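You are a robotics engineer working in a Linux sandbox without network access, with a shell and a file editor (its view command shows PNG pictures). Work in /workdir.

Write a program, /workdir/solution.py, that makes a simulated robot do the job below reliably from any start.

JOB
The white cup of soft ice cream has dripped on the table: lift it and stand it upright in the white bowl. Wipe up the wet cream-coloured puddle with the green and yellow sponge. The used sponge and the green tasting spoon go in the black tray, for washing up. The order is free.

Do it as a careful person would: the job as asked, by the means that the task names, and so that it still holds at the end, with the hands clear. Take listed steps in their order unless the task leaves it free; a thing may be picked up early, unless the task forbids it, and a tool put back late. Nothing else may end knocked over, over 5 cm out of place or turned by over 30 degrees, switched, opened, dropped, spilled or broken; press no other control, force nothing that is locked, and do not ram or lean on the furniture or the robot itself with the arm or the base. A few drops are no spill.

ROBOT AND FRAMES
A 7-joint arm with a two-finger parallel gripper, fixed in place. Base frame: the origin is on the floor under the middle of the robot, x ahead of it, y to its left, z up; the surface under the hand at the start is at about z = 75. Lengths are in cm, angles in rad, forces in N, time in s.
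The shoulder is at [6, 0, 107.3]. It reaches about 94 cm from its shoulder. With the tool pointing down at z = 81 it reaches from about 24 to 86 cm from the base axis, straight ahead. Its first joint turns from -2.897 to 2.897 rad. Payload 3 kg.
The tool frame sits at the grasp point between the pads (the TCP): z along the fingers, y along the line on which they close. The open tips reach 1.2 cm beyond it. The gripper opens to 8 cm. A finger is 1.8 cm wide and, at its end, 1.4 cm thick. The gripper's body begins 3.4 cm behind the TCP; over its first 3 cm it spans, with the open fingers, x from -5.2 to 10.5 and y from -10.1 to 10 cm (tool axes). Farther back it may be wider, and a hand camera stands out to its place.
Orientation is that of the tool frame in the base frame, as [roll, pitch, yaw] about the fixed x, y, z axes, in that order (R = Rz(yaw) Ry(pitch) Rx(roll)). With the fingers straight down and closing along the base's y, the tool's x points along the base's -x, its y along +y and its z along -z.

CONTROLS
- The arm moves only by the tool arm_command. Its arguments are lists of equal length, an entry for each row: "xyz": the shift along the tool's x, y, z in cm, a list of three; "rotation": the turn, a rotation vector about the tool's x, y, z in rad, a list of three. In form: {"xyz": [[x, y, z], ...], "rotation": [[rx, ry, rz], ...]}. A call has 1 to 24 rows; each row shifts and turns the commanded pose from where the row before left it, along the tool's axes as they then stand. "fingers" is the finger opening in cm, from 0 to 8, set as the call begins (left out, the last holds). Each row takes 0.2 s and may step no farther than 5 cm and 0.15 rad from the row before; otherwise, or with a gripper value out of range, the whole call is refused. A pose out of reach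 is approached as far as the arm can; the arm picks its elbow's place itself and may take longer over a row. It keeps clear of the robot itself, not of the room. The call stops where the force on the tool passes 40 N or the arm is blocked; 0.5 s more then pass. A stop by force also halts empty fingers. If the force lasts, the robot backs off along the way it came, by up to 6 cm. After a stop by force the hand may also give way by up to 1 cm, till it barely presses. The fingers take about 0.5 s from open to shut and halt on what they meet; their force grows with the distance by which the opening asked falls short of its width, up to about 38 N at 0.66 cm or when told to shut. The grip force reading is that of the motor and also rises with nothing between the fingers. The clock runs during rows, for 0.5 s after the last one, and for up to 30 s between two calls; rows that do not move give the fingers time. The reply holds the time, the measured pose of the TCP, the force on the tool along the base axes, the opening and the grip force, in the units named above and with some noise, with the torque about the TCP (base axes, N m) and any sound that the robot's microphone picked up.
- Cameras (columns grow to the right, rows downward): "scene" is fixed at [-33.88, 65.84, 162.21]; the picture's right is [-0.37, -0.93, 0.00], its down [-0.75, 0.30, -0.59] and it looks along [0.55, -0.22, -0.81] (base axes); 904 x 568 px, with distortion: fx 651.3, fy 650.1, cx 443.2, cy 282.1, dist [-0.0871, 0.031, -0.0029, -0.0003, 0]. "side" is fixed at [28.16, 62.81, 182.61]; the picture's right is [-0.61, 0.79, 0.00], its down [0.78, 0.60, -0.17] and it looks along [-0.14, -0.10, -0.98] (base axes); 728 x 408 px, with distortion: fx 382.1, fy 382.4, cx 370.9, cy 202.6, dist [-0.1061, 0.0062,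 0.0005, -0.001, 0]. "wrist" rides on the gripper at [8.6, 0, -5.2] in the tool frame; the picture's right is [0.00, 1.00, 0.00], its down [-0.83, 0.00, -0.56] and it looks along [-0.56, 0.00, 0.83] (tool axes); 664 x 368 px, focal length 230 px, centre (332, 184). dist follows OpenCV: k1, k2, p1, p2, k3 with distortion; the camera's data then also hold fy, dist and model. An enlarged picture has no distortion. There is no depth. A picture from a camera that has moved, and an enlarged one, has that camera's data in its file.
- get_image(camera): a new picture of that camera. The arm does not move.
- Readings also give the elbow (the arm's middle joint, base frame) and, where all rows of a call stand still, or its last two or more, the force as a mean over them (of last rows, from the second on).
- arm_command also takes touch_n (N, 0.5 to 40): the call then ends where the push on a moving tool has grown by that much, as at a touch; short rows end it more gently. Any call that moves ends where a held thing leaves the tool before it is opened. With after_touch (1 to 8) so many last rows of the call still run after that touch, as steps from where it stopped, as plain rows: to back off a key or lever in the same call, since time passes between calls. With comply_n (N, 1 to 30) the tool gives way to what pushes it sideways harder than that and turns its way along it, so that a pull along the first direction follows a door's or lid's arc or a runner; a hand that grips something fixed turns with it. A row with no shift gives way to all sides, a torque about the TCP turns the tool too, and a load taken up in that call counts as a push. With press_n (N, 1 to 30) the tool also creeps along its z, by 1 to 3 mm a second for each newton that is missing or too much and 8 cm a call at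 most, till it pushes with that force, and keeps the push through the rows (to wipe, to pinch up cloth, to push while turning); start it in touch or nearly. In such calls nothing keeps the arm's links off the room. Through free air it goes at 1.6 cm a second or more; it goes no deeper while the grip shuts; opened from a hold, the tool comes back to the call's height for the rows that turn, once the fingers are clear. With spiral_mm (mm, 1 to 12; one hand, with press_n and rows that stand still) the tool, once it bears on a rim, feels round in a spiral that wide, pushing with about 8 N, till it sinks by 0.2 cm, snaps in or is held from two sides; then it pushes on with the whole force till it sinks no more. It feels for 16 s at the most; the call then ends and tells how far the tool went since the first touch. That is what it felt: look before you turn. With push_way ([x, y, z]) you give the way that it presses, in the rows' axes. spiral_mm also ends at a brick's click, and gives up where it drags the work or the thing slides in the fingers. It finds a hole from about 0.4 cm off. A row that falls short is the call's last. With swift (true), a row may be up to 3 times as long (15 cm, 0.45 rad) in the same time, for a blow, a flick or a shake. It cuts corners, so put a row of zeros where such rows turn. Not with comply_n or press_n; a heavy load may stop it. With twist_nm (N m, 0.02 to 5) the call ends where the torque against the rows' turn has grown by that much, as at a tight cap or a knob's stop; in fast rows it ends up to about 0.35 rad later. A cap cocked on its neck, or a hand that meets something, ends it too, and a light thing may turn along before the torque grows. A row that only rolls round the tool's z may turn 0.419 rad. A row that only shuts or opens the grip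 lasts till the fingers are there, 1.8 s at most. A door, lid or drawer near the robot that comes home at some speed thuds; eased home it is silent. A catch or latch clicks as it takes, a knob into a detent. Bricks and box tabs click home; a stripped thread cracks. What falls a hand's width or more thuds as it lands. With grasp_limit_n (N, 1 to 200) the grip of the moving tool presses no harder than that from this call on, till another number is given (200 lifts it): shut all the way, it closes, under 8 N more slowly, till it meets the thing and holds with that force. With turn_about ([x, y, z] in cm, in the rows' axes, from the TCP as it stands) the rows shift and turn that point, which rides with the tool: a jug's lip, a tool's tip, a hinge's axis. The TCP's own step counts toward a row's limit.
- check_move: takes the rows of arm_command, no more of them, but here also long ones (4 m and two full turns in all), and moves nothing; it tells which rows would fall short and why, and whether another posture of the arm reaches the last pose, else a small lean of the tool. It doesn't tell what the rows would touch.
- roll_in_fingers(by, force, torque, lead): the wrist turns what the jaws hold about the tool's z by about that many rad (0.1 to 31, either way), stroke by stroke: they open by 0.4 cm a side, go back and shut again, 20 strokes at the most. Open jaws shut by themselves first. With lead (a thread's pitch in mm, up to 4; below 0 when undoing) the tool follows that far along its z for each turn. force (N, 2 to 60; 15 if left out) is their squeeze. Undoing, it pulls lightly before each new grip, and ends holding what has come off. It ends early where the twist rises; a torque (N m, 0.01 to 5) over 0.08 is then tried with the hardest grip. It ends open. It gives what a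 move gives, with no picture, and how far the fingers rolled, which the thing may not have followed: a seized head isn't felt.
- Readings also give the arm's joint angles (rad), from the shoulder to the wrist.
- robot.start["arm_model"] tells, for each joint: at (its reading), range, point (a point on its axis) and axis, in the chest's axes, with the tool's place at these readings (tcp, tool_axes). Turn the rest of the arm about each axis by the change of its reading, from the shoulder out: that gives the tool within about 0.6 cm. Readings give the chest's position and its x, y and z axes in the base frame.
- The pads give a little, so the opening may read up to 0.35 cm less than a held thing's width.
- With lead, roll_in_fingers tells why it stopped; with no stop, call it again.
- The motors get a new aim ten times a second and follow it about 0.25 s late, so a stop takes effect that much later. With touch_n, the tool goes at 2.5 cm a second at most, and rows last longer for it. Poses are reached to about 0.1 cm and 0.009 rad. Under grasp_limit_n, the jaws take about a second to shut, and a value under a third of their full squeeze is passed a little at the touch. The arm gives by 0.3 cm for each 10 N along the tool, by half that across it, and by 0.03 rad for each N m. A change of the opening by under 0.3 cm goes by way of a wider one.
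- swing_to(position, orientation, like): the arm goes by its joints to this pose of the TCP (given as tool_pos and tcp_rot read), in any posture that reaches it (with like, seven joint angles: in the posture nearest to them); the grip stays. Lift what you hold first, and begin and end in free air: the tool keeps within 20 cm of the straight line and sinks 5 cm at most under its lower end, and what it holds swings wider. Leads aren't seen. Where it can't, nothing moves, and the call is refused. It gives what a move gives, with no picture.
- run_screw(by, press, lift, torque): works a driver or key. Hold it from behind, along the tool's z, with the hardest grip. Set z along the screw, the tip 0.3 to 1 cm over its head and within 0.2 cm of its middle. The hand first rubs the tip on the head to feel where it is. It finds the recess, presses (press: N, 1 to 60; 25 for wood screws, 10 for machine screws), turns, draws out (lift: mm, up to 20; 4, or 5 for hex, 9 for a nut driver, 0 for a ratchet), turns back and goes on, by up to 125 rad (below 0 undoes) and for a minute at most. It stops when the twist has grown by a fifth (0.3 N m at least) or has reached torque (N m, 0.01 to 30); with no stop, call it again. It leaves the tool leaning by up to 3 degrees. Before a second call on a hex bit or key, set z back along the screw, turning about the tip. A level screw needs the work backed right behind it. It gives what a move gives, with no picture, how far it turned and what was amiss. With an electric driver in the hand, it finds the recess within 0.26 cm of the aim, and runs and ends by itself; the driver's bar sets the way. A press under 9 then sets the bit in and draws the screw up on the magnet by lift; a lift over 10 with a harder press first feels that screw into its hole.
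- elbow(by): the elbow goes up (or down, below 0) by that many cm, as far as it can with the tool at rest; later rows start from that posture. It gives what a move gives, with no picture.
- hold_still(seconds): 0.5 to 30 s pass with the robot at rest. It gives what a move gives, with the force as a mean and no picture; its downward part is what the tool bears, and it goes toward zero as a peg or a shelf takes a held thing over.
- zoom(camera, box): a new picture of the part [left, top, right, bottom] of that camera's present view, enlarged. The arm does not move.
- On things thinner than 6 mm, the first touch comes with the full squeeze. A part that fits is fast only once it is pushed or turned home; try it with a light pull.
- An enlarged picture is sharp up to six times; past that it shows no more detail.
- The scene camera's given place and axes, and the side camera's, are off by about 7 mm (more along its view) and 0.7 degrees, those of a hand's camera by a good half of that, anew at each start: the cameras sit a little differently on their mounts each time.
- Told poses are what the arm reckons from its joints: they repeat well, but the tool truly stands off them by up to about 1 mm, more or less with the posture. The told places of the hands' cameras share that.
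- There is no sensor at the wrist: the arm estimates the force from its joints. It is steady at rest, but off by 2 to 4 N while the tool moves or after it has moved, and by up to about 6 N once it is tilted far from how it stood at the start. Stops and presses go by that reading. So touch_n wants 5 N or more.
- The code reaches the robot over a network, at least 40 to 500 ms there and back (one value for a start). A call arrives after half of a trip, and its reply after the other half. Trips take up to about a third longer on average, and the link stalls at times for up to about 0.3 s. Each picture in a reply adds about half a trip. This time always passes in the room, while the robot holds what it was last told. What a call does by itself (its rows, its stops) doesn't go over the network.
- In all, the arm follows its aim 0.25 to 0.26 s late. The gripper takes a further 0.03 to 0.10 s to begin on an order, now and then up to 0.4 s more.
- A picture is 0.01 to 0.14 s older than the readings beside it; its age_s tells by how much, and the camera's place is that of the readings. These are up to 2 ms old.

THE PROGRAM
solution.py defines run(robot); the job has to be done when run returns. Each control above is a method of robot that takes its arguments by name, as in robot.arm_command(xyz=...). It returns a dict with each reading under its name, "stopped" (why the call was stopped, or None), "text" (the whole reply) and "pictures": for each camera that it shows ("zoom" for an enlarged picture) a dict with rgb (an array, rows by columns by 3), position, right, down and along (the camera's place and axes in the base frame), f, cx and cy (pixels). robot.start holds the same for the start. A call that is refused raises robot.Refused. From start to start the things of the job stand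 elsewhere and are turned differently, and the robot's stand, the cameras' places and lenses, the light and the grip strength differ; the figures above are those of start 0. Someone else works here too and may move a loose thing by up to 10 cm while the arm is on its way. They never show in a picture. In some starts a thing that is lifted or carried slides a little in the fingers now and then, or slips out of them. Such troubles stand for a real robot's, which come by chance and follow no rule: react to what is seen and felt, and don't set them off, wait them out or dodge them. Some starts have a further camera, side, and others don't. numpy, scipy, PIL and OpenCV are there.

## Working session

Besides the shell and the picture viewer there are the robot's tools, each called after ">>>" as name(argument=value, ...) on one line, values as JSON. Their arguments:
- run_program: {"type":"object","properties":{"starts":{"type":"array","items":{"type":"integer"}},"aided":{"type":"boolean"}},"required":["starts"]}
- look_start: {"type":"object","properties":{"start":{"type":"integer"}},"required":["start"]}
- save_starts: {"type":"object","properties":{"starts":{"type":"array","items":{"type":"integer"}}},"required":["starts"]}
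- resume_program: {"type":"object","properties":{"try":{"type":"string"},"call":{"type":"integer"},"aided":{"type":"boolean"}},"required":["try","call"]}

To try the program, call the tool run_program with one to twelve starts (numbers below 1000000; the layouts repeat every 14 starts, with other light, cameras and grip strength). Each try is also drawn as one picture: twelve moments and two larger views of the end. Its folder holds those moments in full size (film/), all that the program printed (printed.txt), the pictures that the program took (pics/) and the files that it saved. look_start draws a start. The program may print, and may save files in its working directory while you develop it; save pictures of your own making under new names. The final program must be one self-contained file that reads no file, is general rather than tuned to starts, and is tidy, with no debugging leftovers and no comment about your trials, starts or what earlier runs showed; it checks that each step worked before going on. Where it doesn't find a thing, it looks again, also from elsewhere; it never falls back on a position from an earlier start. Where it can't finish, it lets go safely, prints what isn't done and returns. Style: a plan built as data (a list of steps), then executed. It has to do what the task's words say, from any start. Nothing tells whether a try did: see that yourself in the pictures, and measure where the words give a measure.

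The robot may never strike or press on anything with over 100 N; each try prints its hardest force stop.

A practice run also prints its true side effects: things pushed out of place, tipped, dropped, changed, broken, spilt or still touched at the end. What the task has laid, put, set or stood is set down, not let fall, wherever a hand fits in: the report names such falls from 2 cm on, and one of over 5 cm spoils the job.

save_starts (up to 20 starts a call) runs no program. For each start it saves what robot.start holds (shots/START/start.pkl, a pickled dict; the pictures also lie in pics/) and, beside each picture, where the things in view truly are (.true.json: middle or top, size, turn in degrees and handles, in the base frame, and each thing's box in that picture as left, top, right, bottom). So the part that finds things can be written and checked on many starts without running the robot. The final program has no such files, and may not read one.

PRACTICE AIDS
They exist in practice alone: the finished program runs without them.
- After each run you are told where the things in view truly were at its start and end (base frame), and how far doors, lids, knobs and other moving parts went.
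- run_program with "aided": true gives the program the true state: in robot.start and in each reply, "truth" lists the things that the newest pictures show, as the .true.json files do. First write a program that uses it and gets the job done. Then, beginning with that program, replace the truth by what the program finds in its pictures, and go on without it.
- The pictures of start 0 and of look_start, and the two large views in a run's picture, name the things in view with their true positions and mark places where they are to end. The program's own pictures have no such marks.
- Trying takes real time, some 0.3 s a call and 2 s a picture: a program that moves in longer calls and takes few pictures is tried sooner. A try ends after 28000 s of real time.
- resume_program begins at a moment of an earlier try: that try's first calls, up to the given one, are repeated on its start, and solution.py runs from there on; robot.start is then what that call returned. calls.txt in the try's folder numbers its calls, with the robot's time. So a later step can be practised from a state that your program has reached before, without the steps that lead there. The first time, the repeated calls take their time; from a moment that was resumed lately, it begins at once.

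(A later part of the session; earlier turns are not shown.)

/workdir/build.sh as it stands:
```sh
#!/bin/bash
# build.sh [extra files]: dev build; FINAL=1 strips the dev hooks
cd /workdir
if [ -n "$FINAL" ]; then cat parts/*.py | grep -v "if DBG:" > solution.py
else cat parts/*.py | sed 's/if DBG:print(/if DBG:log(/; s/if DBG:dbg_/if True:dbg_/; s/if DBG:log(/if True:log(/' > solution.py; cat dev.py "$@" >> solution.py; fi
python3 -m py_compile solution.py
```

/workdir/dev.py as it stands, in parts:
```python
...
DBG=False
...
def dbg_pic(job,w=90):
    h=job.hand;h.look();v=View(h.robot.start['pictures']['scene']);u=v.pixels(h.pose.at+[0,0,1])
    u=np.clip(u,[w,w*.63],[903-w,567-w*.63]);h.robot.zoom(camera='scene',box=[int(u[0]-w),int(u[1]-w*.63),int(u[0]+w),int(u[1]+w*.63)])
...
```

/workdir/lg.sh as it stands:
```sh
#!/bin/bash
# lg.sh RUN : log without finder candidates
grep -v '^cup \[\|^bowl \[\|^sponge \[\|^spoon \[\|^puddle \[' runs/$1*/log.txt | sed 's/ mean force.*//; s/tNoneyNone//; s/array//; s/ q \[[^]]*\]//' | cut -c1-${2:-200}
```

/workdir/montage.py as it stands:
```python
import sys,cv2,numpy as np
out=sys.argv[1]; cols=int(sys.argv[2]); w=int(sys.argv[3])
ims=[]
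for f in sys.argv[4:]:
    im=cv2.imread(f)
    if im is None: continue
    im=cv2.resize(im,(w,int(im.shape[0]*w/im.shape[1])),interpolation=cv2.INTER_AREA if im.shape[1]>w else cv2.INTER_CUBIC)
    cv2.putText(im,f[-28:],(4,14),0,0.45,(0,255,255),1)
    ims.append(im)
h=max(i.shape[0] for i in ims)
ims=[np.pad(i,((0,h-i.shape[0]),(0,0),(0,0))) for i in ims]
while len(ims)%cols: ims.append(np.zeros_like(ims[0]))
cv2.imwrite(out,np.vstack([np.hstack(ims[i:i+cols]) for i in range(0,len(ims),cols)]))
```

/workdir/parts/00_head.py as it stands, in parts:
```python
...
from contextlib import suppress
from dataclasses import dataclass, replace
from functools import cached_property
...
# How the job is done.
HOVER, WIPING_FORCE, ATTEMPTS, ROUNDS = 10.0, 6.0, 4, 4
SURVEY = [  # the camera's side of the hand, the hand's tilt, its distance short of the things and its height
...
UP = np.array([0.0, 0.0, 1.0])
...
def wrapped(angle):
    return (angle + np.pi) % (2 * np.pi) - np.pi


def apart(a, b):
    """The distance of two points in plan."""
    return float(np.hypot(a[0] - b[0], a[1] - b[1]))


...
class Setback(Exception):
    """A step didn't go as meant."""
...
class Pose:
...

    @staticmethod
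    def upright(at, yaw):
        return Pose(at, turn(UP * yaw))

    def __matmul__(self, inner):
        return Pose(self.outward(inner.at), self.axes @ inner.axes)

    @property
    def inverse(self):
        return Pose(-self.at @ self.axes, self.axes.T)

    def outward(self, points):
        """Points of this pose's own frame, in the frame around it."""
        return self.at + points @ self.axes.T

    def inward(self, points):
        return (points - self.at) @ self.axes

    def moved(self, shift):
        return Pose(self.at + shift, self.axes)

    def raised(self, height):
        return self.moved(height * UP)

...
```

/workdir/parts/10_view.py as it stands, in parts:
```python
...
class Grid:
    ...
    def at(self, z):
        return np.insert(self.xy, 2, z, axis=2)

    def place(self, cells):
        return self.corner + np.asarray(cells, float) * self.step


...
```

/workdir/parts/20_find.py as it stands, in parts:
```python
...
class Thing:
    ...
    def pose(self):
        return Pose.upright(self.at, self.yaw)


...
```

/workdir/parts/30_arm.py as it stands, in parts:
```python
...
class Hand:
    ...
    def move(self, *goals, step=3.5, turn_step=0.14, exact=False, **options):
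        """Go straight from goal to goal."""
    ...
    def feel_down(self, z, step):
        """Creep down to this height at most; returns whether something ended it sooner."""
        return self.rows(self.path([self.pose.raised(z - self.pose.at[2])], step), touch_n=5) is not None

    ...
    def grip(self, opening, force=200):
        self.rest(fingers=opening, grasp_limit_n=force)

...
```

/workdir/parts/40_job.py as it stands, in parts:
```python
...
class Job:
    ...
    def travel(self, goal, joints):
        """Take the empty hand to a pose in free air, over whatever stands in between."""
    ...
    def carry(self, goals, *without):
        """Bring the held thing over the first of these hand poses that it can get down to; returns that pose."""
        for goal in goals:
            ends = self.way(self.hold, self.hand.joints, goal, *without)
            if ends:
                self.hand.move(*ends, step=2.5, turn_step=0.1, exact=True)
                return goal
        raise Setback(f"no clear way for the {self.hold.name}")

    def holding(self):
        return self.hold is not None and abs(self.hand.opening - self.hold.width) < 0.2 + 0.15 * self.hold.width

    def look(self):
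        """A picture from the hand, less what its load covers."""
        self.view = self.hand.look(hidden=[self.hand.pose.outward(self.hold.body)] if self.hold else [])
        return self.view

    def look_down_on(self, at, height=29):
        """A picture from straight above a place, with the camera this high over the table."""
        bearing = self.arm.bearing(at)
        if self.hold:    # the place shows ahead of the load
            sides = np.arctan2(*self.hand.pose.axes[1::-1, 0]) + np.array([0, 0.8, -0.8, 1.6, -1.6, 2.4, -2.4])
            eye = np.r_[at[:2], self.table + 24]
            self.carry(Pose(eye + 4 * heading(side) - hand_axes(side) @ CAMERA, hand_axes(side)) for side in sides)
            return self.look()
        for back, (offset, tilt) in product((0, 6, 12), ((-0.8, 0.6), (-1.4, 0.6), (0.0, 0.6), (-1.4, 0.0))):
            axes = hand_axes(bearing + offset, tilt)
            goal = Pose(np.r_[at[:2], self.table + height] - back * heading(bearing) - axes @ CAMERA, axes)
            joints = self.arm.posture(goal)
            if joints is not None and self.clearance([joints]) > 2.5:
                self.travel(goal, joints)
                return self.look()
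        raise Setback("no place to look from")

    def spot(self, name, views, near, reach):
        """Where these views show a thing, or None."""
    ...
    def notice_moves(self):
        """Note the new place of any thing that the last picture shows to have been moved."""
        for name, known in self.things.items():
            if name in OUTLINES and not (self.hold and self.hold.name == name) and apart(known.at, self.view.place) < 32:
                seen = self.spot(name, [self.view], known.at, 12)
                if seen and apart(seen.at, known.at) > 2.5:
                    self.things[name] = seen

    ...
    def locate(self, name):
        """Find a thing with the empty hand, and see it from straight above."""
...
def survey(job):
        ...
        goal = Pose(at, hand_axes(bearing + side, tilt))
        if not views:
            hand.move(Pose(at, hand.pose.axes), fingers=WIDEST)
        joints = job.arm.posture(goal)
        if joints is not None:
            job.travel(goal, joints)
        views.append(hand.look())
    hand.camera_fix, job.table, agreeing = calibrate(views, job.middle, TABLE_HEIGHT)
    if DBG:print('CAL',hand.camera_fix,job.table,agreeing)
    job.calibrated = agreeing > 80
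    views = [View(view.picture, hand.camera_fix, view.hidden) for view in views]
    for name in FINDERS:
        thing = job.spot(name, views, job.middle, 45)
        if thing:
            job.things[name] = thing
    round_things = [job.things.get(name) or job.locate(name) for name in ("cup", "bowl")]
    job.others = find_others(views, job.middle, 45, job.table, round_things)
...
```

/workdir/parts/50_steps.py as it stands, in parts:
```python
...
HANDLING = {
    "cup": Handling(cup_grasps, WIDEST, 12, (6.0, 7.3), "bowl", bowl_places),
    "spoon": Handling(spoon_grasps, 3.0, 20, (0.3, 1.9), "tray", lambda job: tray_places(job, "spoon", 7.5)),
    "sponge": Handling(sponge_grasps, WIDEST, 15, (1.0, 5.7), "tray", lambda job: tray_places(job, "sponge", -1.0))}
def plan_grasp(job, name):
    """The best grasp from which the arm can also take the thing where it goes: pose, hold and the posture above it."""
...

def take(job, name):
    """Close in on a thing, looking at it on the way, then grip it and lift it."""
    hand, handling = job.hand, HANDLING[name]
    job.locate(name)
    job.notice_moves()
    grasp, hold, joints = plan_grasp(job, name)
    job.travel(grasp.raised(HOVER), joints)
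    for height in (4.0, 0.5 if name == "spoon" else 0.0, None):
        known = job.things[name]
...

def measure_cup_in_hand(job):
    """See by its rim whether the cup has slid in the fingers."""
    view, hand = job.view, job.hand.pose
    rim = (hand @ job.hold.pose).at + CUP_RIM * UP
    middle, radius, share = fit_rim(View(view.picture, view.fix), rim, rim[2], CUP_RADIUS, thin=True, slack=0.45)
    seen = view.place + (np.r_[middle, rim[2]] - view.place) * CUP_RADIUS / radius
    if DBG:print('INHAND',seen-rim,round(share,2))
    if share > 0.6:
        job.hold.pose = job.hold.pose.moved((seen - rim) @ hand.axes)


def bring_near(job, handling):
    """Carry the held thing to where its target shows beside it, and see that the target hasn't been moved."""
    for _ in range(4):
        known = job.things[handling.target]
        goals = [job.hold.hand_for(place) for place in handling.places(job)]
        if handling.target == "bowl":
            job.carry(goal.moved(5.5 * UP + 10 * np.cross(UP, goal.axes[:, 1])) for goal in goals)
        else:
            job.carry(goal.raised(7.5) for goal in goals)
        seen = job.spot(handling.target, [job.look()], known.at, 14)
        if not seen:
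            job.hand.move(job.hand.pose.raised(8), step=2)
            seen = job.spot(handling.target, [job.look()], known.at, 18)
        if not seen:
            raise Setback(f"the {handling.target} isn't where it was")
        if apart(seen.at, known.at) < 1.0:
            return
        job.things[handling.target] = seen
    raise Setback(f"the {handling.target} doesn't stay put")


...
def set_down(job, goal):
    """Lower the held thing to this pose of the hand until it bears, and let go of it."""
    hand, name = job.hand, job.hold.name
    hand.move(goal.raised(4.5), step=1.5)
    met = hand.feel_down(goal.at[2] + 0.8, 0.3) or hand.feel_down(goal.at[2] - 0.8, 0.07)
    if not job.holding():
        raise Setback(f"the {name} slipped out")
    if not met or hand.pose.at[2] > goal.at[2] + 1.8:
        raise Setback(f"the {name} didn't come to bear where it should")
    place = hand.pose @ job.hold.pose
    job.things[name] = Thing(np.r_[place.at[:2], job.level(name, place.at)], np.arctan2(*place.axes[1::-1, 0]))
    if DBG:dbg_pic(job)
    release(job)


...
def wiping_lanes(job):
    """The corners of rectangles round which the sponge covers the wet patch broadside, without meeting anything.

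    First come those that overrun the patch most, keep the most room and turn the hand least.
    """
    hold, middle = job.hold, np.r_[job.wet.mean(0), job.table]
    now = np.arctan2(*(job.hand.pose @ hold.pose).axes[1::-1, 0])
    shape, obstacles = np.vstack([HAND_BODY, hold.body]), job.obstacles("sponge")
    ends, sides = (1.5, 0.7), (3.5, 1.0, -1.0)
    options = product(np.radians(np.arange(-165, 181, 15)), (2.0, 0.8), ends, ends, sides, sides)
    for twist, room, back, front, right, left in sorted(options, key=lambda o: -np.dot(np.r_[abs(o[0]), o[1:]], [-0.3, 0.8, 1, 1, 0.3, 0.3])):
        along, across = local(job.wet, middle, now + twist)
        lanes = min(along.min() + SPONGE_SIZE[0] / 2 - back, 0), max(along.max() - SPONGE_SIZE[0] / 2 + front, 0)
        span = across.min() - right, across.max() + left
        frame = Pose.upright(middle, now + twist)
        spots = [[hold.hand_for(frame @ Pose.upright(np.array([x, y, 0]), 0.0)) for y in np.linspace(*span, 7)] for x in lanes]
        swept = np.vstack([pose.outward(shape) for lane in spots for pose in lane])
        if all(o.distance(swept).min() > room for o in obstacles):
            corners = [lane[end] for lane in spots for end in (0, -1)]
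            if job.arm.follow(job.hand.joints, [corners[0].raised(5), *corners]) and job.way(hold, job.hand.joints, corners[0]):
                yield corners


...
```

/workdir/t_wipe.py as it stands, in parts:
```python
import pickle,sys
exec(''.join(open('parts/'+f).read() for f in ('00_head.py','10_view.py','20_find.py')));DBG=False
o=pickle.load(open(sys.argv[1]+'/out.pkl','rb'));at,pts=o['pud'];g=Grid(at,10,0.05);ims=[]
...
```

View /workdir/v/a.png

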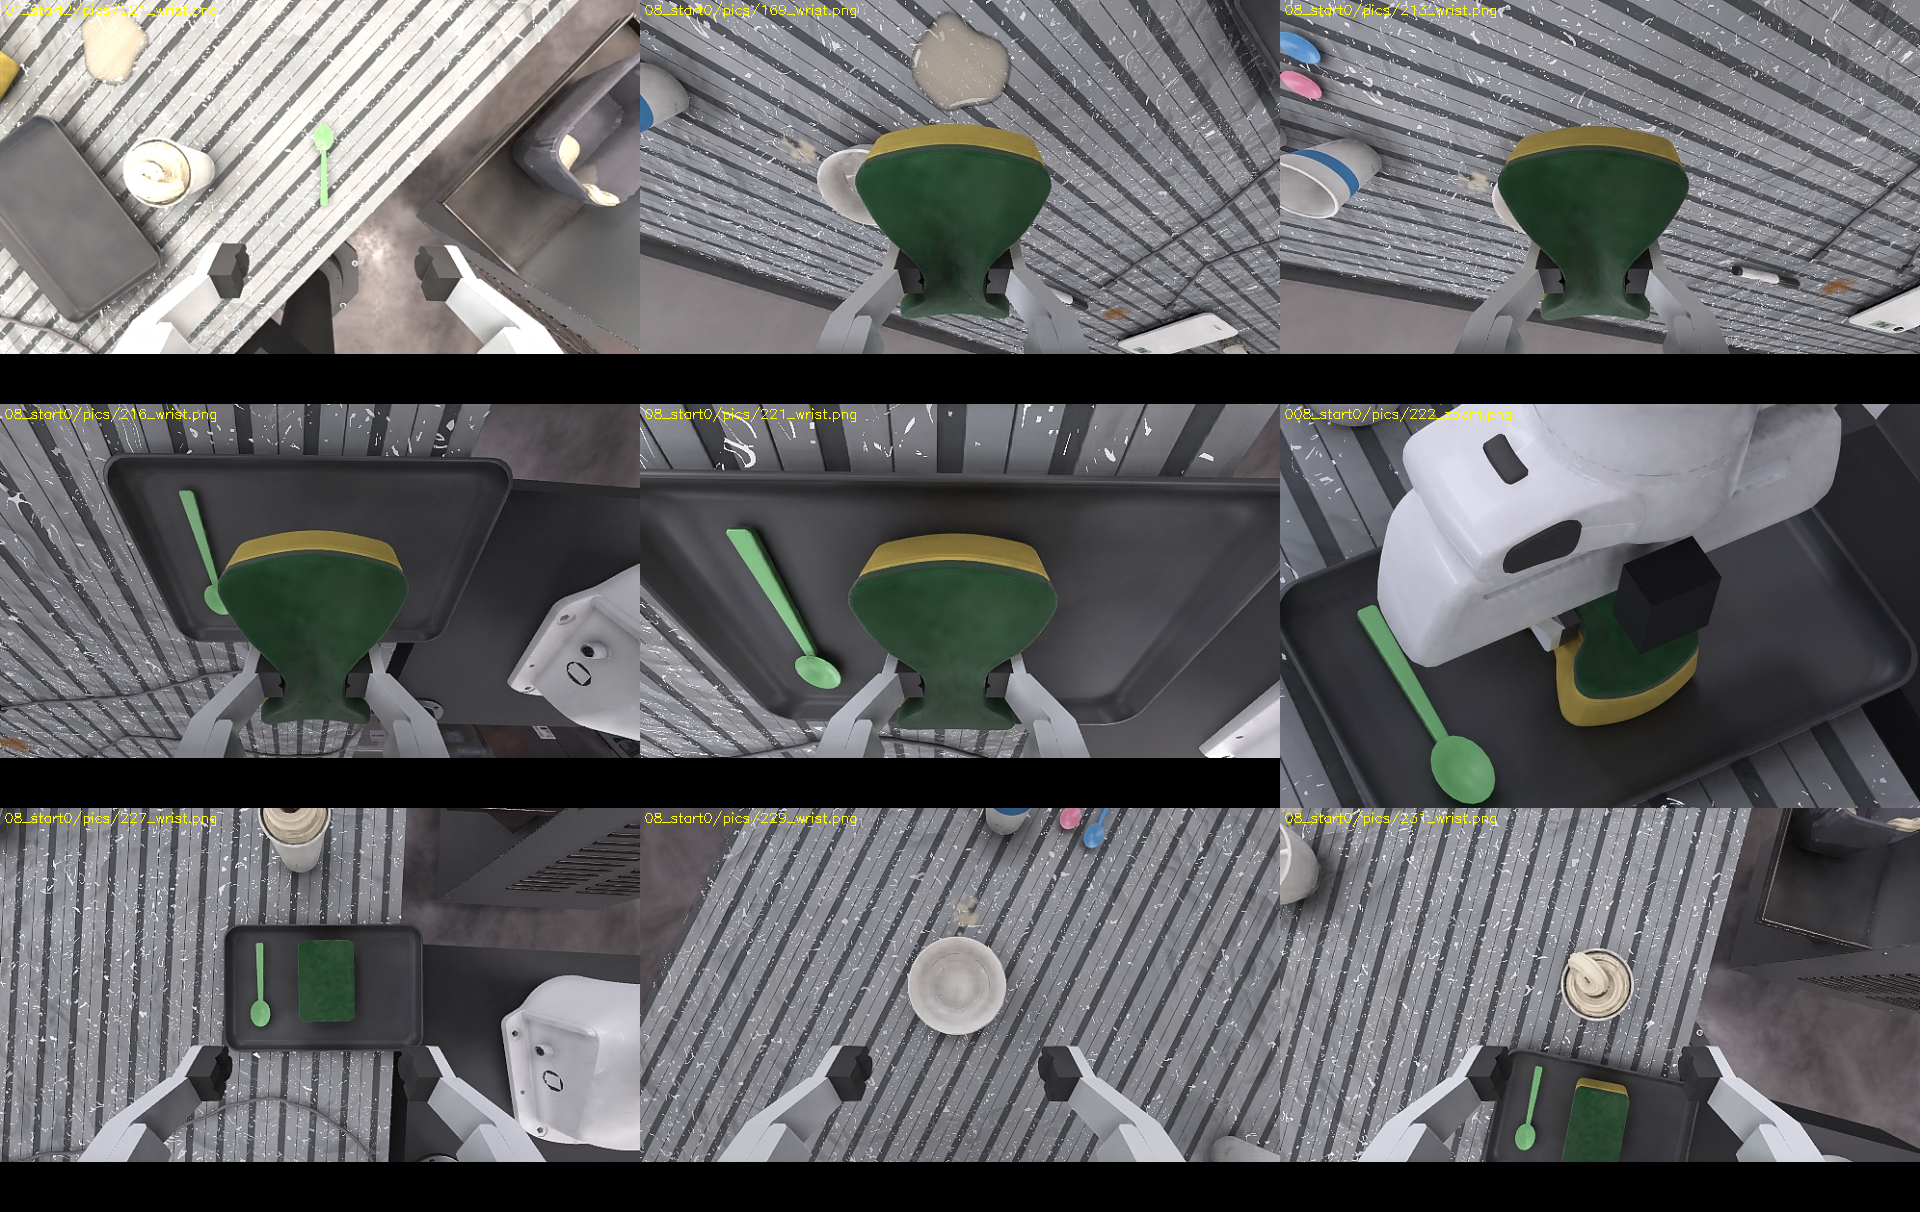

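```bash
cd /workdir && cat > sub.py <<'EOF'
def sub(p,*pairs):
    p='/workdir/parts/'+p;s=open(p).read()
    for a,b in pairs:
        assert s.count(a)==1,(p,a,s.count(a))
        s=s.replace(a,b)
    open(p,'w').write(s)
def between(p,a,b,new):
    p='/workdir/parts/'+p;s=open(p).read();i=s.index(a);j=s.index(b,i) if b else len(s)
    open(p,'w').write(s[:i]+new+s[j:])
EOF
python3 - <<'EOF'
from sub import *
sub('50_steps.py',("10 * np.cross(UP, goal.axes[:, 1])","10 * np.cross(goal.axes[:, 1], UP)"))
sub('40_job.py',("self.hand.move(*ends, step=2.5, turn_step=0.1, exact=True)","self.hand.move(*ends, step=2.5, turn_step=0.1)"),
("if DBG:print('CAL',hand.camera_fix,","if DBG:print('CAL',hand.camera_fix.round(5).tolist(),"))
between('50_steps.py','def take(','def measure_cup_in_hand','''def drift_of(job, name, needed=True):
    """Look at a thing from where the hand is; returns the small move from its noted place to its seen one."""
    known = job.things[name]
    seen = job.spot(name, [job.look()], known.at, 14)
    if not seen and needed:
        raise Setback(f"the {name} isn't where it was")
    job.things[name] = seen = seen or known
    twist = 0.0 if name == "cup" else wrapped(2 * (seen.yaw - known.yaw)) / 2
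    if apart(seen.at, known.at) > 1.2 or abs(twist) > 0.2:
        raise Setback(f"the {name} has been moved")
    return Pose.upright(seen.at, twist) @ Pose.upright(-known.at, 0.0)


def take(job, name):
    """Close in on a thing, looking at it on the way, then grip it and lift it."""
    hand, handling = job.hand, HANDLING[name]
    job.locate(name)
    job.notice_moves()
    grasp, hold, joints = plan_grasp(job, name)
    job.travel(grasp.raised(HOVER), joints)
    grasp = drift_of(job, name) @ grasp
    hand.move(grasp.raised(4), step=2, fingers=handling.opening)
    closer = drift_of(job, name) @ grasp
    if name == "cup" or apart(closer.at, grasp.at) > 0.7:    # flat things show too much aslant from here to better the aim
        grasp = closer
    hand.move(grasp.raised(0.5 if name == "spoon" else 0), step=2, exact=True)
    drift_of(job, name, needed=False)
    if name == "spoon" and hand.feel_down(grasp.at[2] - 0.4, 0.05):
        hand.move(hand.pose.raised(0.06))
    hand.grip(0, handling.squeeze)
    if not handling.widths[0] < hand.opening < handling.widths[1]:
        raise Setback(f"the fingers missed the {name}")
    job.hold = hold
    hold.origin = Pose.upright(job.things[name].at, hold.origin.yaw)
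    hand.move(hand.pose.raised(2.0), step=1.0)
    hold.width = hand.opening
    if not job.holding():
        raise Setback(f"the {name} slipped out")
    if DBG:dbg_pic(job)


''')
sub('00_head.py',('''    @property
    def inverse(self):''','''    @property
    def yaw(self):
        return np.arctan2(self.axes[1, 0], self.axes[0, 0])

    @property
    def inverse(self):'''),("dataclass, replace","dataclass"))
sub('50_steps.py',("np.arctan2(*place.axes[1::-1, 0])","place.yaw"),("np.arctan2(*(job.hand.pose @ hold.pose).axes[1::-1, 0])","(job.hand.pose @ hold.pose).yaw"),
('''    job.hold = hold
    hold.origin = Pose.upright(job.things[name].at, hold.origin.yaw)
    hand.move(hand.pose.raised(2.0), step=1.0)
    hold.width = hand.opening
    if not job.holding():
        raise Setback(f"the {name} slipped out")
''','''    job.hold, hold.origin, hold.width = hold, Pose.upright(job.things[name].at, hold.origin.yaw), hand.opening
    hand.move(hand.pose.raised(2.0), step=1.0)
    if not job.holding():
        raise Setback(f"the {name} slipped out")
    hold.width = hand.opening
'''))
sub('40_job.py',("np.arctan2(*self.hand.pose.axes[1::-1, 0])","self.hand.pose.yaw"),
("< 0.2 + 0.15 * self.hold.width","< min(0.45 * self.hold.width, 1.0)"))
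EOF
sed -i 's/ATTEMPTS, ROUNDS = 10.0, 6.0, 4, 4/ATTEMPTS, ROUNDS = 10.0, 6.0, 3, 3/' parts/00_head.py; ./build.sh
```

```text
(no output)
```

>>> run_program(starts=[0,1,2,8], aided=true)

```text
start 0: the program ran to its end; ended at 370 s after 255 calls; force stops 0; side effects: none; picture: runs/009_start0/film.png
truly, at the start (base frame, cm): small white ice cream cup middle [28.4, 47.3, 80.4], turned -133.0 degrees; sundae bowl middle [31.1, 80.0, 77.3], turned -39.0 degrees; tasting spoon middle [46.0, 52.3, 75.2], turned 113.0 degrees; serving tray middle [9.7, 33.8, 75.8], turned -177.0 degrees; sponge middle [4.5, 75.6, 76.6]; upper right head knob middle [64.3, -3.9, 103.8], turned to 0.0 degrees (shut 0.0, open 180.0); reset key middle [54.2, -7.7, 114.8], slid to -0.0 (shut 0.0, open 0.2); lower right head knob middle [64.3, -3.9, 94.7], turned to 0.0 degrees (shut 0.0, open 180.0); vanilla lever middle [69.5, 1.5, 111.0], turned to -0.0 degrees (shut 0.0, open 40.0); firm key middle [56.5, -7.7, 114.8], slid to -0.0 (shut 0.0, open 0.2); soft key middle [58.8, -7.7, 114.8], slid to -0.0 (shut 0.0, open 0.2)
truly, at the end (base frame, cm): small white ice cream cup middle [31.0, 80.0, 81.1], turned -115.0 degrees; sundae bowl middle [31.1, 80.0, 77.3], turned -39.0 degrees; tasting spoon middle [9.7, 42.0, 75.6], turned -176.0 degrees; serving tray middle [9.7, 33.8, 75.8], turned -177.0 degrees; sponge middle [10.1, 33.5, 77.0]; grey data lead middle [-19.5, 47.1, 75.2]
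truly, parts that move: upper right head knob turns from 0 (shut) to 180 (open) degrees: 0 at the start, 0 to 0 on the way, 0 at the end; reset key slides from 0 (shut) to 2 (open) mm: -0 at the start, -0 to -0 on the way, -0 at the end; lower right head knob turns from 0 (shut) to 180 (open) degrees: 0 at the start, 0 to 0 on the way, 0 at the end; vanilla lever turns from 0 (shut) to 40 (open) degrees: -0 at the start, -0 to -0 on the way, -0 at the end; firm key slides from 0 (shut) to 2 (open) mm: -0 at the start, -0 to -0 on the way, -0 at the end; soft key slides from 0 (shut) to 2 (open) mm: -0 at the start, -0 to -0 on the way, -0 at the end
Setback in 'stand the cup in the bowl': the bowl is nowhere to be seen
Setback in 'stand the cup in the bowl': the bowl is nowhere to be seen
Setback in 'stand the cup in the bowl': the bowl is nowhere to be seen
Setback in 'stand the cup in the bowl': the bowl is nowhere to be seen
Setback in 'stand the cup in the bowl': the bowl is nowhere to be seen
Setback in 'stand the cup in the bowl': the bowl is nowhere to be seen
Setback in 'stand the cup in the bowl': the bowl is nowhere to be seen
Setback in 'stand the cup in the bowl': the bowl is nowhere to be seen
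Not done: stand the cup in the bowl

start 1: the program ran to its end; ended at 992 s after 713 calls; force stops 0; side effects: none; picture: runs/009_start1/film.png
truly, at the start (base frame, cm): small white ice cream cup middle [39.5, 49.6, 80.4], turned 73.0 degrees; sundae bowl middle [37.8, 83.0, 77.3], turned 26.0 degrees; tasting spoon middle [47.0, 50.2, 75.2], turned -95.0 degrees; serving tray middle [18.7, 48.8, 75.8], turned -88.0 degrees; sponge middle [4.4, 74.7, 76.6]; grey data lead middle [-19.5, 47.1, 75.2]
truly, at the end (base frame, cm): small white ice cream cup middle [37.7, 83.0, 81.1], turned 107.0 degrees; sundae bowl middle [37.8, 83.0, 77.3], turned 26.0 degrees; tasting spoon middle [47.9, 49.8, 75.2], turned -97.0 degrees; serving tray middle [18.7, 48.8, 75.8], turned -88.0 degrees; sponge middle [6.9, 77.0, 76.6]; marker pen middle [-12.0, 85.0, 75.9], turned -175.0 degrees; data lead plug middle [-16.5, 77.2, 75.3], turned 105.0 degrees
Setback in 'stand the cup in the bowl': the cup didn't come to bear where it should
Setback in 'stand the cup in the bowl': the bowl is nowhere to be seen
Setback in 'put the spoon in the tray': the tray isn't where it was
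Setback in 'put the spoon in the tray': the tray isn't where it was
Setback in 'put the spoon in the tray': the tray isn't where it was
Setback in 'put the sponge in the tray': the tray isn't where it was
Setback in 'put the sponge in the tray': the tray isn't where it was
Setback in 'put the sponge in the tray': the tray isn't where it was
Setback in 'stand the cup in the bowl': the bowl is nowhere to be seen
Setback in 'stand the cup in the bowl': the bowl is nowhere to be seen
Setback in 'stand the cup in the bowl': the bowl is nowhere to be seen
Setback in 'put the spoon in the tray': the tray isn't where it was
Setback in 'put the spoon in the tray': the tray isn't where it was
Setback in 'put the spoon in the tray': the tray isn't where it was
Setback in 'put the sponge in the tray': the sponge isn't where it was
Setback in 'put the sponge in the tray': the tray isn't where it was
Setback in 'put the sponge in the tray': the tray isn't where it was
Setback in 'stand the cup in the bowl': the bowl is nowhere to be seen
Setback in 'stand the cup in the bowl': the bowl is nowhere to be seen
Setback in 'stand the cup in the bowl': the bowl is nowhere to be seen
Setback in 'put the spoon in the tray': the tray isn't where it was
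Setback in 'put the spoon in the tray': the tray isn't where it was
Setback in 'put the spoon in the tray': the tray isn't where it was
Setback in 'put the sponge in the tray': the tray isn't where it was
Setback in 'put the sponge in the tray': the sponge isn't where it was
Setback in 'put the sponge in the tray': the sponge isn't where it was
Not done: stand the cup in the bowl; put the spoon in the tray; put the sponge in the tray

start 2: the program ran to its end; ended at 662 s after 526 calls; force stops 0; side effects: served cup tipped; sponge was laid on the spill, not wiped over it; picture: runs/009_start2/film.png
truly, at the start (base frame, cm): small white ice cream cup middle [30.3, 45.5, 80.4], turned 89.0 degrees; sundae bowl middle [45.2, 80.6, 77.3], turned 133.0 degrees; tasting spoon middle [42.4, 33.3, 75.2], turned 43.0 degrees; serving tray middle [13.2, 53.5, 75.8], turned -12.0 degrees; sponge middle [21.3, 75.1, 76.6]; reset key middle [59.2, -7.7, 114.8], slid to -0.0 (shut 0.0, open 0.2); firm key middle [61.5, -7.7, 114.8], slid to -0.0 (shut 0.0, open 0.2); upper right head knob middle [69.3, -3.9, 103.8], turned to 0.0 degrees (shut 0.0, open 180.0); vanilla lever middle [74.5, 1.5, 111.0], turned to -0.0 degrees (shut 0.0, open 40.0); lower right head knob middle [69.3, -3.9, 94.7], turned to 0.0 degrees (shut 0.0, open 180.0); twist lever middle [80.7, 1.5, 111.0], turned to -0.0 degrees (shut 0.0, open 40.0); chocolate lever middle [87.0, 1.5, 111.0], turned to -0.0 degrees (shut 0.0, open 40.0)
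truly, at the end (base frame, cm): small white ice cream cup middle [29.0, 58.5, 78.1], turned 57.0 degrees; sundae bowl middle [45.2, 80.6, 77.3], turned 133.0 degrees; tasting spoon middle [14.1, 61.2, 75.6], turned -11.0 degrees; serving tray middle [13.2, 53.5, 75.8], turned -12.0 degrees; sponge middle [13.6, 53.7, 77.0]; grey data lead middle [-14.5, 47.1, 75.2]; data lead plug middle [-11.4, 77.2, 75.3], turned 105.0 degrees
truly, parts that move: reset key slides from 0 (shut) to 2 (open) mm: -0 at the start, -0 to -0 on the way, -0 at the end; firm key slides from 0 (shut) to 2 (open) mm: -0 at the start, -0 to -0 on the way, -0 at the end; upper right head knob turns from 0 (shut) to 180 (open) degrees: 0 at the start, 0 to 0 on the way, 0 at the end; vanilla lever turns from 0 (shut) to 40 (open) degrees: -0 at the start, -0 to -0 on the way, -0 at the end; lower right head knob turns from 0 (shut) to 180 (open) degrees: 0 at the start, 0 to 0 on the way, 0 at the end; twist lever turns from 0 (shut) to 40 (open) degrees: -0 at the start, -0 to -0 on the way, -0 at the end; chocolate lever turns from 0 (shut) to 40 (open) degrees: -0 at the start, -0 to -0 on the way, -0 at the end; kitchen scale tare button slides from 0 (shut) to 2 (open) mm: -0 at the start, -0 to -0 on the way, -0 at the end
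Setback in 'stand the cup in the bowl': stopped in row 9: the held thing left the tool; the commanded pose is now the measured one
Setback in 'stand the cup in the bowl': the cup is nowhere to be seen
Setback in 'stand the cup in the bowl': the cup is nowhere to be seen
Setback in 'put the spoon in the tray': the spoon isn't where it was
Setback in 'put the spoon in the tray': the spoon isn't where it was
Setback in 'wipe up the puddle': no room to wipe
Setback in 'wipe up the puddle': no room to wipe
Setback in 'wipe up the puddle': no room to wipe
Setback in 'stand the cup in the bowl': the cup is nowhere to be seen
Setback in 'stand the cup in the bowl': the cup is nowhere to be seen
Setback in 'stand the cup in the bowl': the cup is nowhere to be seen
Setback in 'wipe up the puddle': no room to wipe
Setback in 'wipe up the puddle': no room to wipe
Setback in 'wipe up the puddle': no room to wipe
Setback in 'stand the cup in the bowl': the cup is nowhere to be seen
Setback in 'stand the cup in the bowl': the cup is nowhere to be seen
Setback in 'stand the cup in the bowl': the cup is nowhere to be seen
Setback in 'wipe up the puddle': no room to wipe
Setback in 'wipe up the puddle': no room to wipe
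Setback in 'wipe up the puddle': no room to wipe
Not done: stand the cup in the bowl; wipe up the puddle

start 8: the program ran to its end; ended at 422 s after 365 calls; force stops 0; side effects: none; picture: runs/009_start8/film.png
truly, at the start (base frame, cm): small white ice cream cup middle [41.7, 64.4, 80.4], turned -180.0 degrees; sundae bowl middle [37.1, 75.4, 77.3], turned -90.0 degrees; tasting spoon middle [44.8, 47.5, 75.2], turned -63.0 degrees; serving tray middle [18.7, 38.7, 75.8], turned -66.0 degrees; sponge middle [21.3, 79.3, 76.6]; grey data lead middle [-19.5, 47.1, 75.2]
truly, at the end (base frame, cm): small white ice cream cup middle [37.3, 75.2, 81.1], turned -178.0 degrees; sundae bowl middle [37.1, 75.4, 77.3], turned -90.0 degrees; tasting spoon middle [25.8, 42.1, 75.6], turned -66.0 degrees; serving tray middle [18.9, 38.8, 75.8], turned -66.0 degrees; sponge middle [17.7, 37.1, 77.0]
Setback in 'stand the cup in the bowl': the bowl is nowhere to be seen
Setback in 'stand the cup in the bowl': the bowl is nowhere to be seen
Setback in 'put the sponge in the tray': the tray doesn't stay put
Setback in 'put the sponge in the tray': the sponge isn't where it was
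Setback in 'put the sponge in the tray': the sponge isn't where it was
Setback in 'stand the cup in the bowl': the bowl is nowhere to be seen
Setback in 'stand the cup in the bowl': the bowl is nowhere to be seen
Setback in 'stand the cup in the bowl': the bowl is nowhere to be seen
Setback in 'put the sponge in the tray': the sponge isn't where it was
Setback in 'put the sponge in the tray': the sponge isn't where it was
Setback in 'put the sponge in the tray': the sponge isn't where it was
Setback in 'stand the cup in the bowl': the bowl is nowhere to be seen
Setback in 'stand the cup in the bowl': the bowl is nowhere to be seen
Setback in 'stand the cup in the bowl': the bowl is nowhere to be seen
Setback in 'put the sponge in the tray': the sponge isn't where it was
Setback in 'put the sponge in the tray': the sponge isn't where it was
Setback in 'put the sponge in the tray': the sponge isn't where it was
Not done: stand the cup in the bowl; put the sponge in the tray
```

```bash
cd /workdir; ./lg.sh 009_start2 260 | awk '/===== stand/{f=1} f' | sed -n '10,34p'; grep -n 'arm_command\|swing' runs/009_start2/calls.txt | sed -n '10,22p' | tr '\n' ';'; ls runs/009_start2/pics | grep png | sed -n '10,28p' | tr '\n' ' '
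```

```text
FOUND tray 1 (([14.17, 54.01, 74.99]), 81, 0.0) err +0.97 +0.51
 28.4 [29.92, 45.57, 91.57] F [0.9, -0.8, -3.0] o 8.01 0.1 swing 
FOUND cup 1 (([30.14, 45.6 , 74.99]), 275, 3.57) err -0.16 +0.10
 29.7 [29.86, 45.64, 85.59] F [1.2, -0.2, -2.4] o 8.01 0.2 {'fingers': 8.0} 
FOUND cup 1 (([30.12, 45.57, 74.99]), 265, 3.58) err -0.18 +0.07
 31.1 [29.78, 45.48, 81.53] F [0.7, 0.0, -2.6] o 8.01 0.1  
FOUND cup 1 (([30.15, 45.53, 74.99]), 180, 3.53) err -0.15 +0.03
 33.6 [29.77, 45.48, 81.56] F [0.7, 0.3, -2.1] o 6.66 9.6 {'fingers': 0, 'grasp_limit_n': 12} 
 34.6 [29.81, 45.57, 83.67] F [0.7, -0.1, -1.3] o 6.93 0.5   cup[30.5, 45.8, 80.5]t3y88.0
 37.1 [32.51, 59.85, 86.61] F [2.2, 0.3, -3.6] o 4.29 0.0   cup[29.0, 58.5, 78.1]t82y57.0 stopped in row 9: the held thing left the tool; the commanded pose is now the measured one
SETBACK stopped in row 9: the held thing left the tool; the commanded pose is now the measured one
 38.8 [32.54, 59.82, 86.75] F [1.8, 0.1, -3.3] o 1.83 0.7  
 40.5 [32.54, 59.82, 86.76] F [1.9, 0.1, -3.3] o 7.98 0.1 {'fingers': 8.0, 'grasp_limit_n': 200} 
 42.3 [31.09, 59.53, 95.98] F [0.1, -0.4, -3.3] o 7.98 0.0  
 45.2 [41.09, 79.41, 94.83] F [0.3, 0.1, -2.5] o 7.98 0.2 swing 
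FOUND bowl 1 (([45.02, 80.72, 74.99]), 0, 5.57) err -0.18 +0.12
 48.3 [28.86, 58.4, 94.85] F [0.0, 0.3, -0.2] o 7.98 0.0 swing 
FOUND cup 1 None 
FOUND cup 1 (([24.6 , 64.49, 74.99]), 340, 3.46) err -4.40 +5.99
 49.7 [20.91, 62.52, 94.88] F [0.5, -1.3, -1.6] o 7.98 0.0 swing 
FOUND cup 1 None 
FOUND cup 1 None 
 51.5 [27.52, 57.18, 107.88] F [-0.2, 0.7, -0.9] o 7.98 0.0 swing 
FOUND cup 1 None 
 53.8 [34.63, 73.68, 107.81] F [-0.9, -0.1, -1.3] o 7.98 0.1 swing 
19:19 29.7 s arm_command;21:21 31.1 s arm_command;23:23 33.6 s arm_command;24:24 34.6 s arm_command;27:27 37.1 s arm_command;30:30 38.8 s arm_command;31:31 40.5 s arm_command;32:32 42.3 s arm_command;33:33 45.2 s swing_to;35:35 48.3 s swing_to;38:38 49.7 s swing_to;41:41 51.5 s swing_to;43:43 53.8 s swing_to;017_wrist.png 019_wrist.png 022_wrist.png 024_wrist.png 026_wrist.png 030_wrist.png 031_zoom.png 033_wrist.png 034_zoom.png 041_wrist.png 043_wrist.png 044_scene.png 046_wrist.png 047_side.png 049_wrist.png 052_wrist.png 054_wrist.png 056_wrist.png 059_wrist.png 
```

```bash
cd /workdir
R=runs/009_start2/pics; python3 montage.py v/a.png 3 600 $R/026_wrist.png $R/030_wrist.png $R/031_zoom.png $R/033_wrist.png $R/034_zoom.png $R/043_wrist.png; grep -n "grasp_limit_n': 12" -A1 runs/009_start{0,1,8}/log.txt | cut -c1-200
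```

```text
runs/009_start0/log.txt:76: 37.1 [28.18, 47.27, 81.62] q [1.2, 0.4, 0.0, 2.3, -1.8, 0.7, -0.5] F [0.3, 1.5, -1.9] o 6.65 10.9 {'fingers': 0, 'grasp_limit_n': 12}  mean force: [0.42, 1.88, -1.74]
runs/009_start0/log.txt-77- 38.3 [28.21, 47.29, 83.6] q [1.2, 0.3, 0.0, 2.4, -1.7, 0.7, -0.6] F [-0.6, 1.1, -3.2] o 6.65 10.6   cup[28.4, 47.3, 82.4]t0y-133.0
--
runs/009_start1/log.txt:73: 34.4 [39.35, 49.5, 81.58] q [1.1, 0.6, -0.0, 2.1, -1.5, 0.8, -0.7] F [0.5, -0.3, 0.2] o 6.67 9.6 {'fingers': 0, 'grasp_limit_n': 12}  cup[39.5, 49.5, 80.4]t0y73.0 mean forc
runs/009_start1/log.txt-74- 35.4 [39.33, 49.46, 83.56] q [1.1, 0.5, -0.0, 2.1, -1.4, 0.8, -0.7] F [2.0, -0.2, -3.5] o 6.67 9.2   cup[39.5, 49.5, 82.4]t0y73.0
--
runs/009_start1/log.txt:121: 84.8 [39.35, 49.42, 81.57] q [1.1, 0.6, -0.0, 2.1, -1.5, 0.8, -0.7] F [-0.3, 0.2, -2.2] o 6.67 9.4 {'fingers': 0, 'grasp_limit_n': 12}  cup[39.5, 49.4, 80.4]t0y73.0 mean f
runs/009_start1/log.txt-122- 85.9 [39.37, 49.33, 83.55] q [1.1, 0.5, 0.0, 2.1, -1.4, 0.8, -0.7] F [0.4, 0.7, -4.7] o 6.67 9.8   cup[39.5, 49.4, 82.4]t0y73.0
--
runs/009_start8/log.txt:80: 31.3 [41.34, 64.27, 81.69] q [1.1, 0.8, -0.0, 1.7, -1.6, 0.5, -1.0] F [-1.1, -0.6, -0.5] o 6.65 10.4 {'fingers': 0, 'grasp_limit_n': 12}  mean force: [-1.32, -0.49, -0.49]
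runs/009_start8/log.txt-81- 32.3 [41.42, 64.27, 83.59] q [1.1, 0.8, 0.0, 1.7, -1.6, 0.5, -1.0] F [-2.8, 0.7, -1.8] o 6.65 10.5   cup[41.8, 64.4, 82.3]t0y-180.0
```

View /workdir/v/a.png

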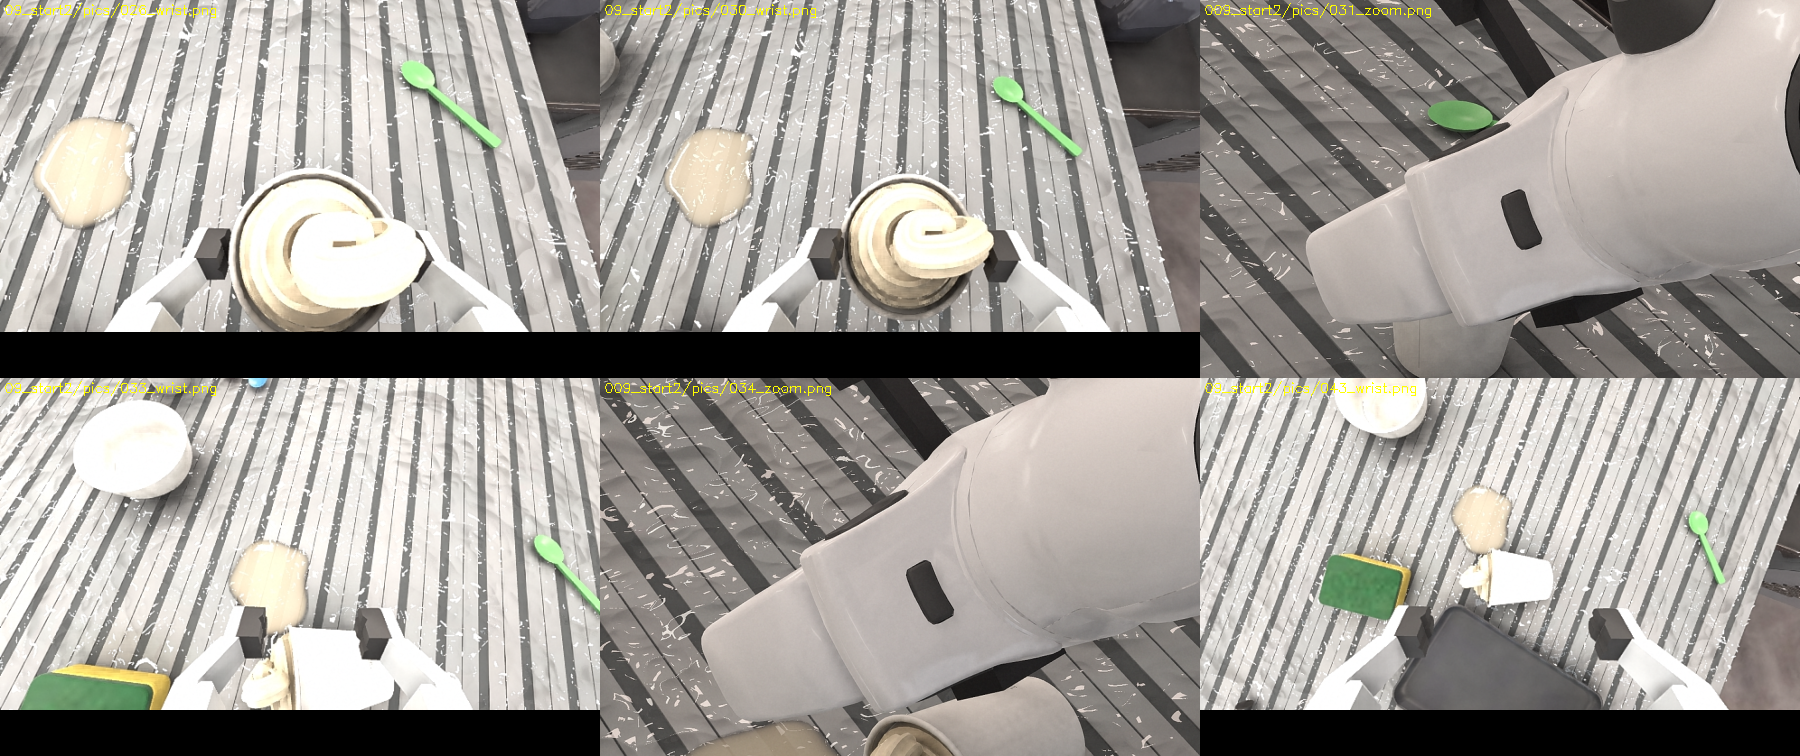

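```bash
cd /workdir && echo START0; grep -n -B7 'FOUND bowl 1 None' runs/009_start0/log.txt | head -12 | cut -c1-150; echo START1; ./lg.sh 009_start1 220 | grep -B9 "come to bear" | cut -c1-220;  ./lg.sh 009_start1 | grep -B6 "tray isn't" | sed -n '1,7p;25,31p' | cut -c1-150; echo START8; ./lg.sh 009_start8 | grep -B14 "stay put" | cut -c1-130; grep -B5 "sponge isn't" runs/009_start8/log.txt | head -6 | cut -c1-130; echo START2; grep -B6 "spoon isn't" runs/009_start2/log.txt | head -7 | cut -c1-130; grep INHAND runs/009*/log.txt
```

```text
START0
88- 58.7 [29.46, 79.07, 91.5] q [1.2, 0.9, 0.2, 1.3, -1.4, 0.7, -1.4] F [-0.5, 1.9, -1.4] o 8.0 0.0  
89- 60.6 [27.38, 78.23, 94.81] q [1.4, 0.8, -0.0, 1.3, -0.7, 0.8, -1.8] F [0.8, 0.5, -0.6] o 8.0 0.1 swing 
90-cup [31.3  80.07] [31.   80.12] 3.52 0.94 0.95
91-cup [30.7  68.97] [31.56 69.27] 3.64 0.37 0.95
92-cup [19.9  85.77] [19.42 85.26] 3.72 0.5 0.95
93-FOUND cup 1 (array([31.  , 80.12, 75.7 ]), 75, 3.52) err +0.00 +0.12
94-bowl [30.9  80.32] [31.13 80.1 ] 5.59 0.36 0.53
95:FOUND bowl 1 None 
96- 62.1 [27.38, 78.35, 94.89] q [1.4, 0.8, 0.0, 1.3, -0.7, 0.8, -1.8] F [-1.0, -0.2, -1.3] o 8.0 0.0  
97-bowl [31.1  80.39] [31.14 80.04] 5.58 0.31 0.54
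98-bowl [29.   65.09] [30.14 64.37] 5.57 0.27 0.54
99:FOUND bowl 1 None 
START1
 34.4 [39.35, 49.5, 81.58] F [0.5, -0.3, 0.2] o 6.67 9.6 {'fingers': 0, 'grasp_limit_n': 12}  cup[39.5, 49.5, 80.4]t0y73.0
 35.4 [39.33, 49.46, 83.56] F [2.0, -0.2, -3.5] o 6.67 9.2   cup[39.5, 49.5, 82.4]t0y73.0
 39.6 [28.89, 77.85, 87.71] F [1.6, -1.5, -1.4] o 6.67 9.7   cup[29.0, 77.9, 86.6]t0y106.0
FOUND bowl 1 (([38.  , 82.92, 74.99]), 0, 5.47) err +0.20 -0.08
INHAND [-0.02 -0.08 -0.37] 0.85
 41.7 [37.75, 82.75, 88.12] F [0.5, -1.1, -2.5] o 6.67 9.4   cup[37.8, 82.9, 87.0]t0y106.0
 42.6 [37.72, 82.86, 87.24] F [-0.2, -2.1, -2.4] o 6.67 9.1   cup[37.8, 83.0, 86.1]t0y106.0
 45.8 [37.8, 82.87, 83.47] F [1.2, -0.8, -1.5] o 6.67 9.8 {'touch_n': 5}  cup[37.9, 83.0, 82.3]t0y106.0
 51.1 [37.79, 82.91, 82.23] F [0.6, -2.2, 1.5] o 6.67 9.8 {'touch_n': 5}  cup[37.8, 83.0, 81.1]t0y106.0
SETBACK the cup didn't come to bear where it should
148.8 [26.41, 48.74, 84.13] F [-0.2, 1.3, -0.5] o 0.59 37.2   spoon[26.4, 49.1, 83.2]t0y-88.0
tray [18.94 48.78] 0.43 0.74 0.52
FOUND tray 1 None 
150.6 [26.38, 48.68, 92.23] F [-0.9, 1.1, -1.9] o 0.59 37.0   spoon[26.4, 49.0, 91.3]t0y-88.0
tray [18.34 47.98] 0.5 0.85 0.57
FOUND tray 1 None 
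SETBACK the tray isn't where it was
316.8 [18.1, 48.8, 85.57] F [0.4, 1.5, 1.1] o 2.65 11.9   sponge[18.1, 48.8, 84.1][82.9, 82.9, 82.9, 82.9]
tray [18.34 47.98] 0.34 0.45 0.18
FOUND tray 1 None 
318.8 [18.17, 48.76, 93.55] F [-0.9, 0.5, -1.5] o 2.65 11.8   sponge[18.2, 48.7, 92.0][90.8, 90.9, 90.9, 90.9]
tray [18.54 47.78] 0.49 0.73 0.48
FOUND tray 1 None 
SETBACK the tray isn't where it was
START8
tray [18.61 38.04] 0.38 0.47 0.33
FOUND tray 1 None 
181.8 [17.46, 37.85, 93.45] F [-2.0, -2.3, -0.6] o 2.67 12.9   sponge[17.5, 37.7, 92.1][91.2, 93.2, 93.2, 91.3]
tray [19.61 38.24] 0.53 0.7 0.61
FOUND tray 1 (([19.61, 38.24, 74.99]), 24, 0.0) err +0.71 -0.56
183.6 [18.71, 37.93, 85.47] F [-1.6, -2.7, -0.1] o 2.67 13.4   sponge[18.8, 37.8, 84.1][83.2, 84.1, 82.7, 83.3]
tray [18.61 37.84] 0.4 0.45 0.35
FOUND tray 1 (([18.61, 37.84, 74.99]), 24, 0.0) err -0.29 -0.96
184.8 [17.78, 37.4, 85.54] F [-1.4, -1.7, -1.4] o 2.67 12.6   sponge[17.8, 37.2, 84.2][83.3, 82.7, 85.2, 83.3]
tray [19.01 38.04] 0.38 0.44 0.3
FOUND tray 1 None 
186.5 [17.71, 37.34, 93.55] F [-0.7, -3.3, 0.1] o 2.67 12.8   sponge[17.8, 37.2, 92.2][91.3, 90.7, 93.2, 91.3]
tray [19.61 38.04] 0.51 0.66 0.56
FOUND tray 1 (([19.61, 38.04, 74.99]), 24, 0.0) err +0.71 -0.76
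SETBACK the tray doesn't stay put
sponge [17.67 37.18] 9.69 6.43 0.96
FOUND sponge 1 (array([17.67, 37.18, 75.39]), 114, 0.0) err -0.03 +0.08
223.5 [17.64, 37.16, 82.0] q [1.3, 0.1, 0.0, 2.7, 0.0, 0.3, -0.7] F [-2.3, -3.1, 0.2] o 7.95 0.1 {'fingers': 8.0} 
sponge [17.58 37.51] 7.46 6.45 0.86
FOUND sponge 1 None 
SETBACK the sponge isn't where it was
START2
FOUND cup 1 None 
spoon [42.81 33.94] 10.88 [2.41 1.27] 2.41
FOUND spoon 1 (array([42.29, 33.46, 74.99]), 43, 0.0) err -0.11 +0.16
 98.6 [42.55, 33.71, 86.19] q [0.8, 0.2, -0.0, 2.4, 0.0, 0.5, -0.0] F [-1.3, -1.0, -0.8] o 7.98 0.2 swing 
spoon [45.01 36.03] 4.48 [2.44 2.45] 2.45
FOUND spoon 1 None 
SETBACK the spoon isn't where it was
runs/009_start0/log.txt:INHAND [ 0.09  0.11 -0.17] 0.84
runs/009_start1/log.txt:INHAND [-0.02 -0.08 -0.37] 0.85
runs/009_start1/log.txt:INHAND [ 0.06 -0.09 -0.39] 0.86
runs/009_start8/log.txt:INHAND [ 0.01  0.05 -0.26] 0.81
```

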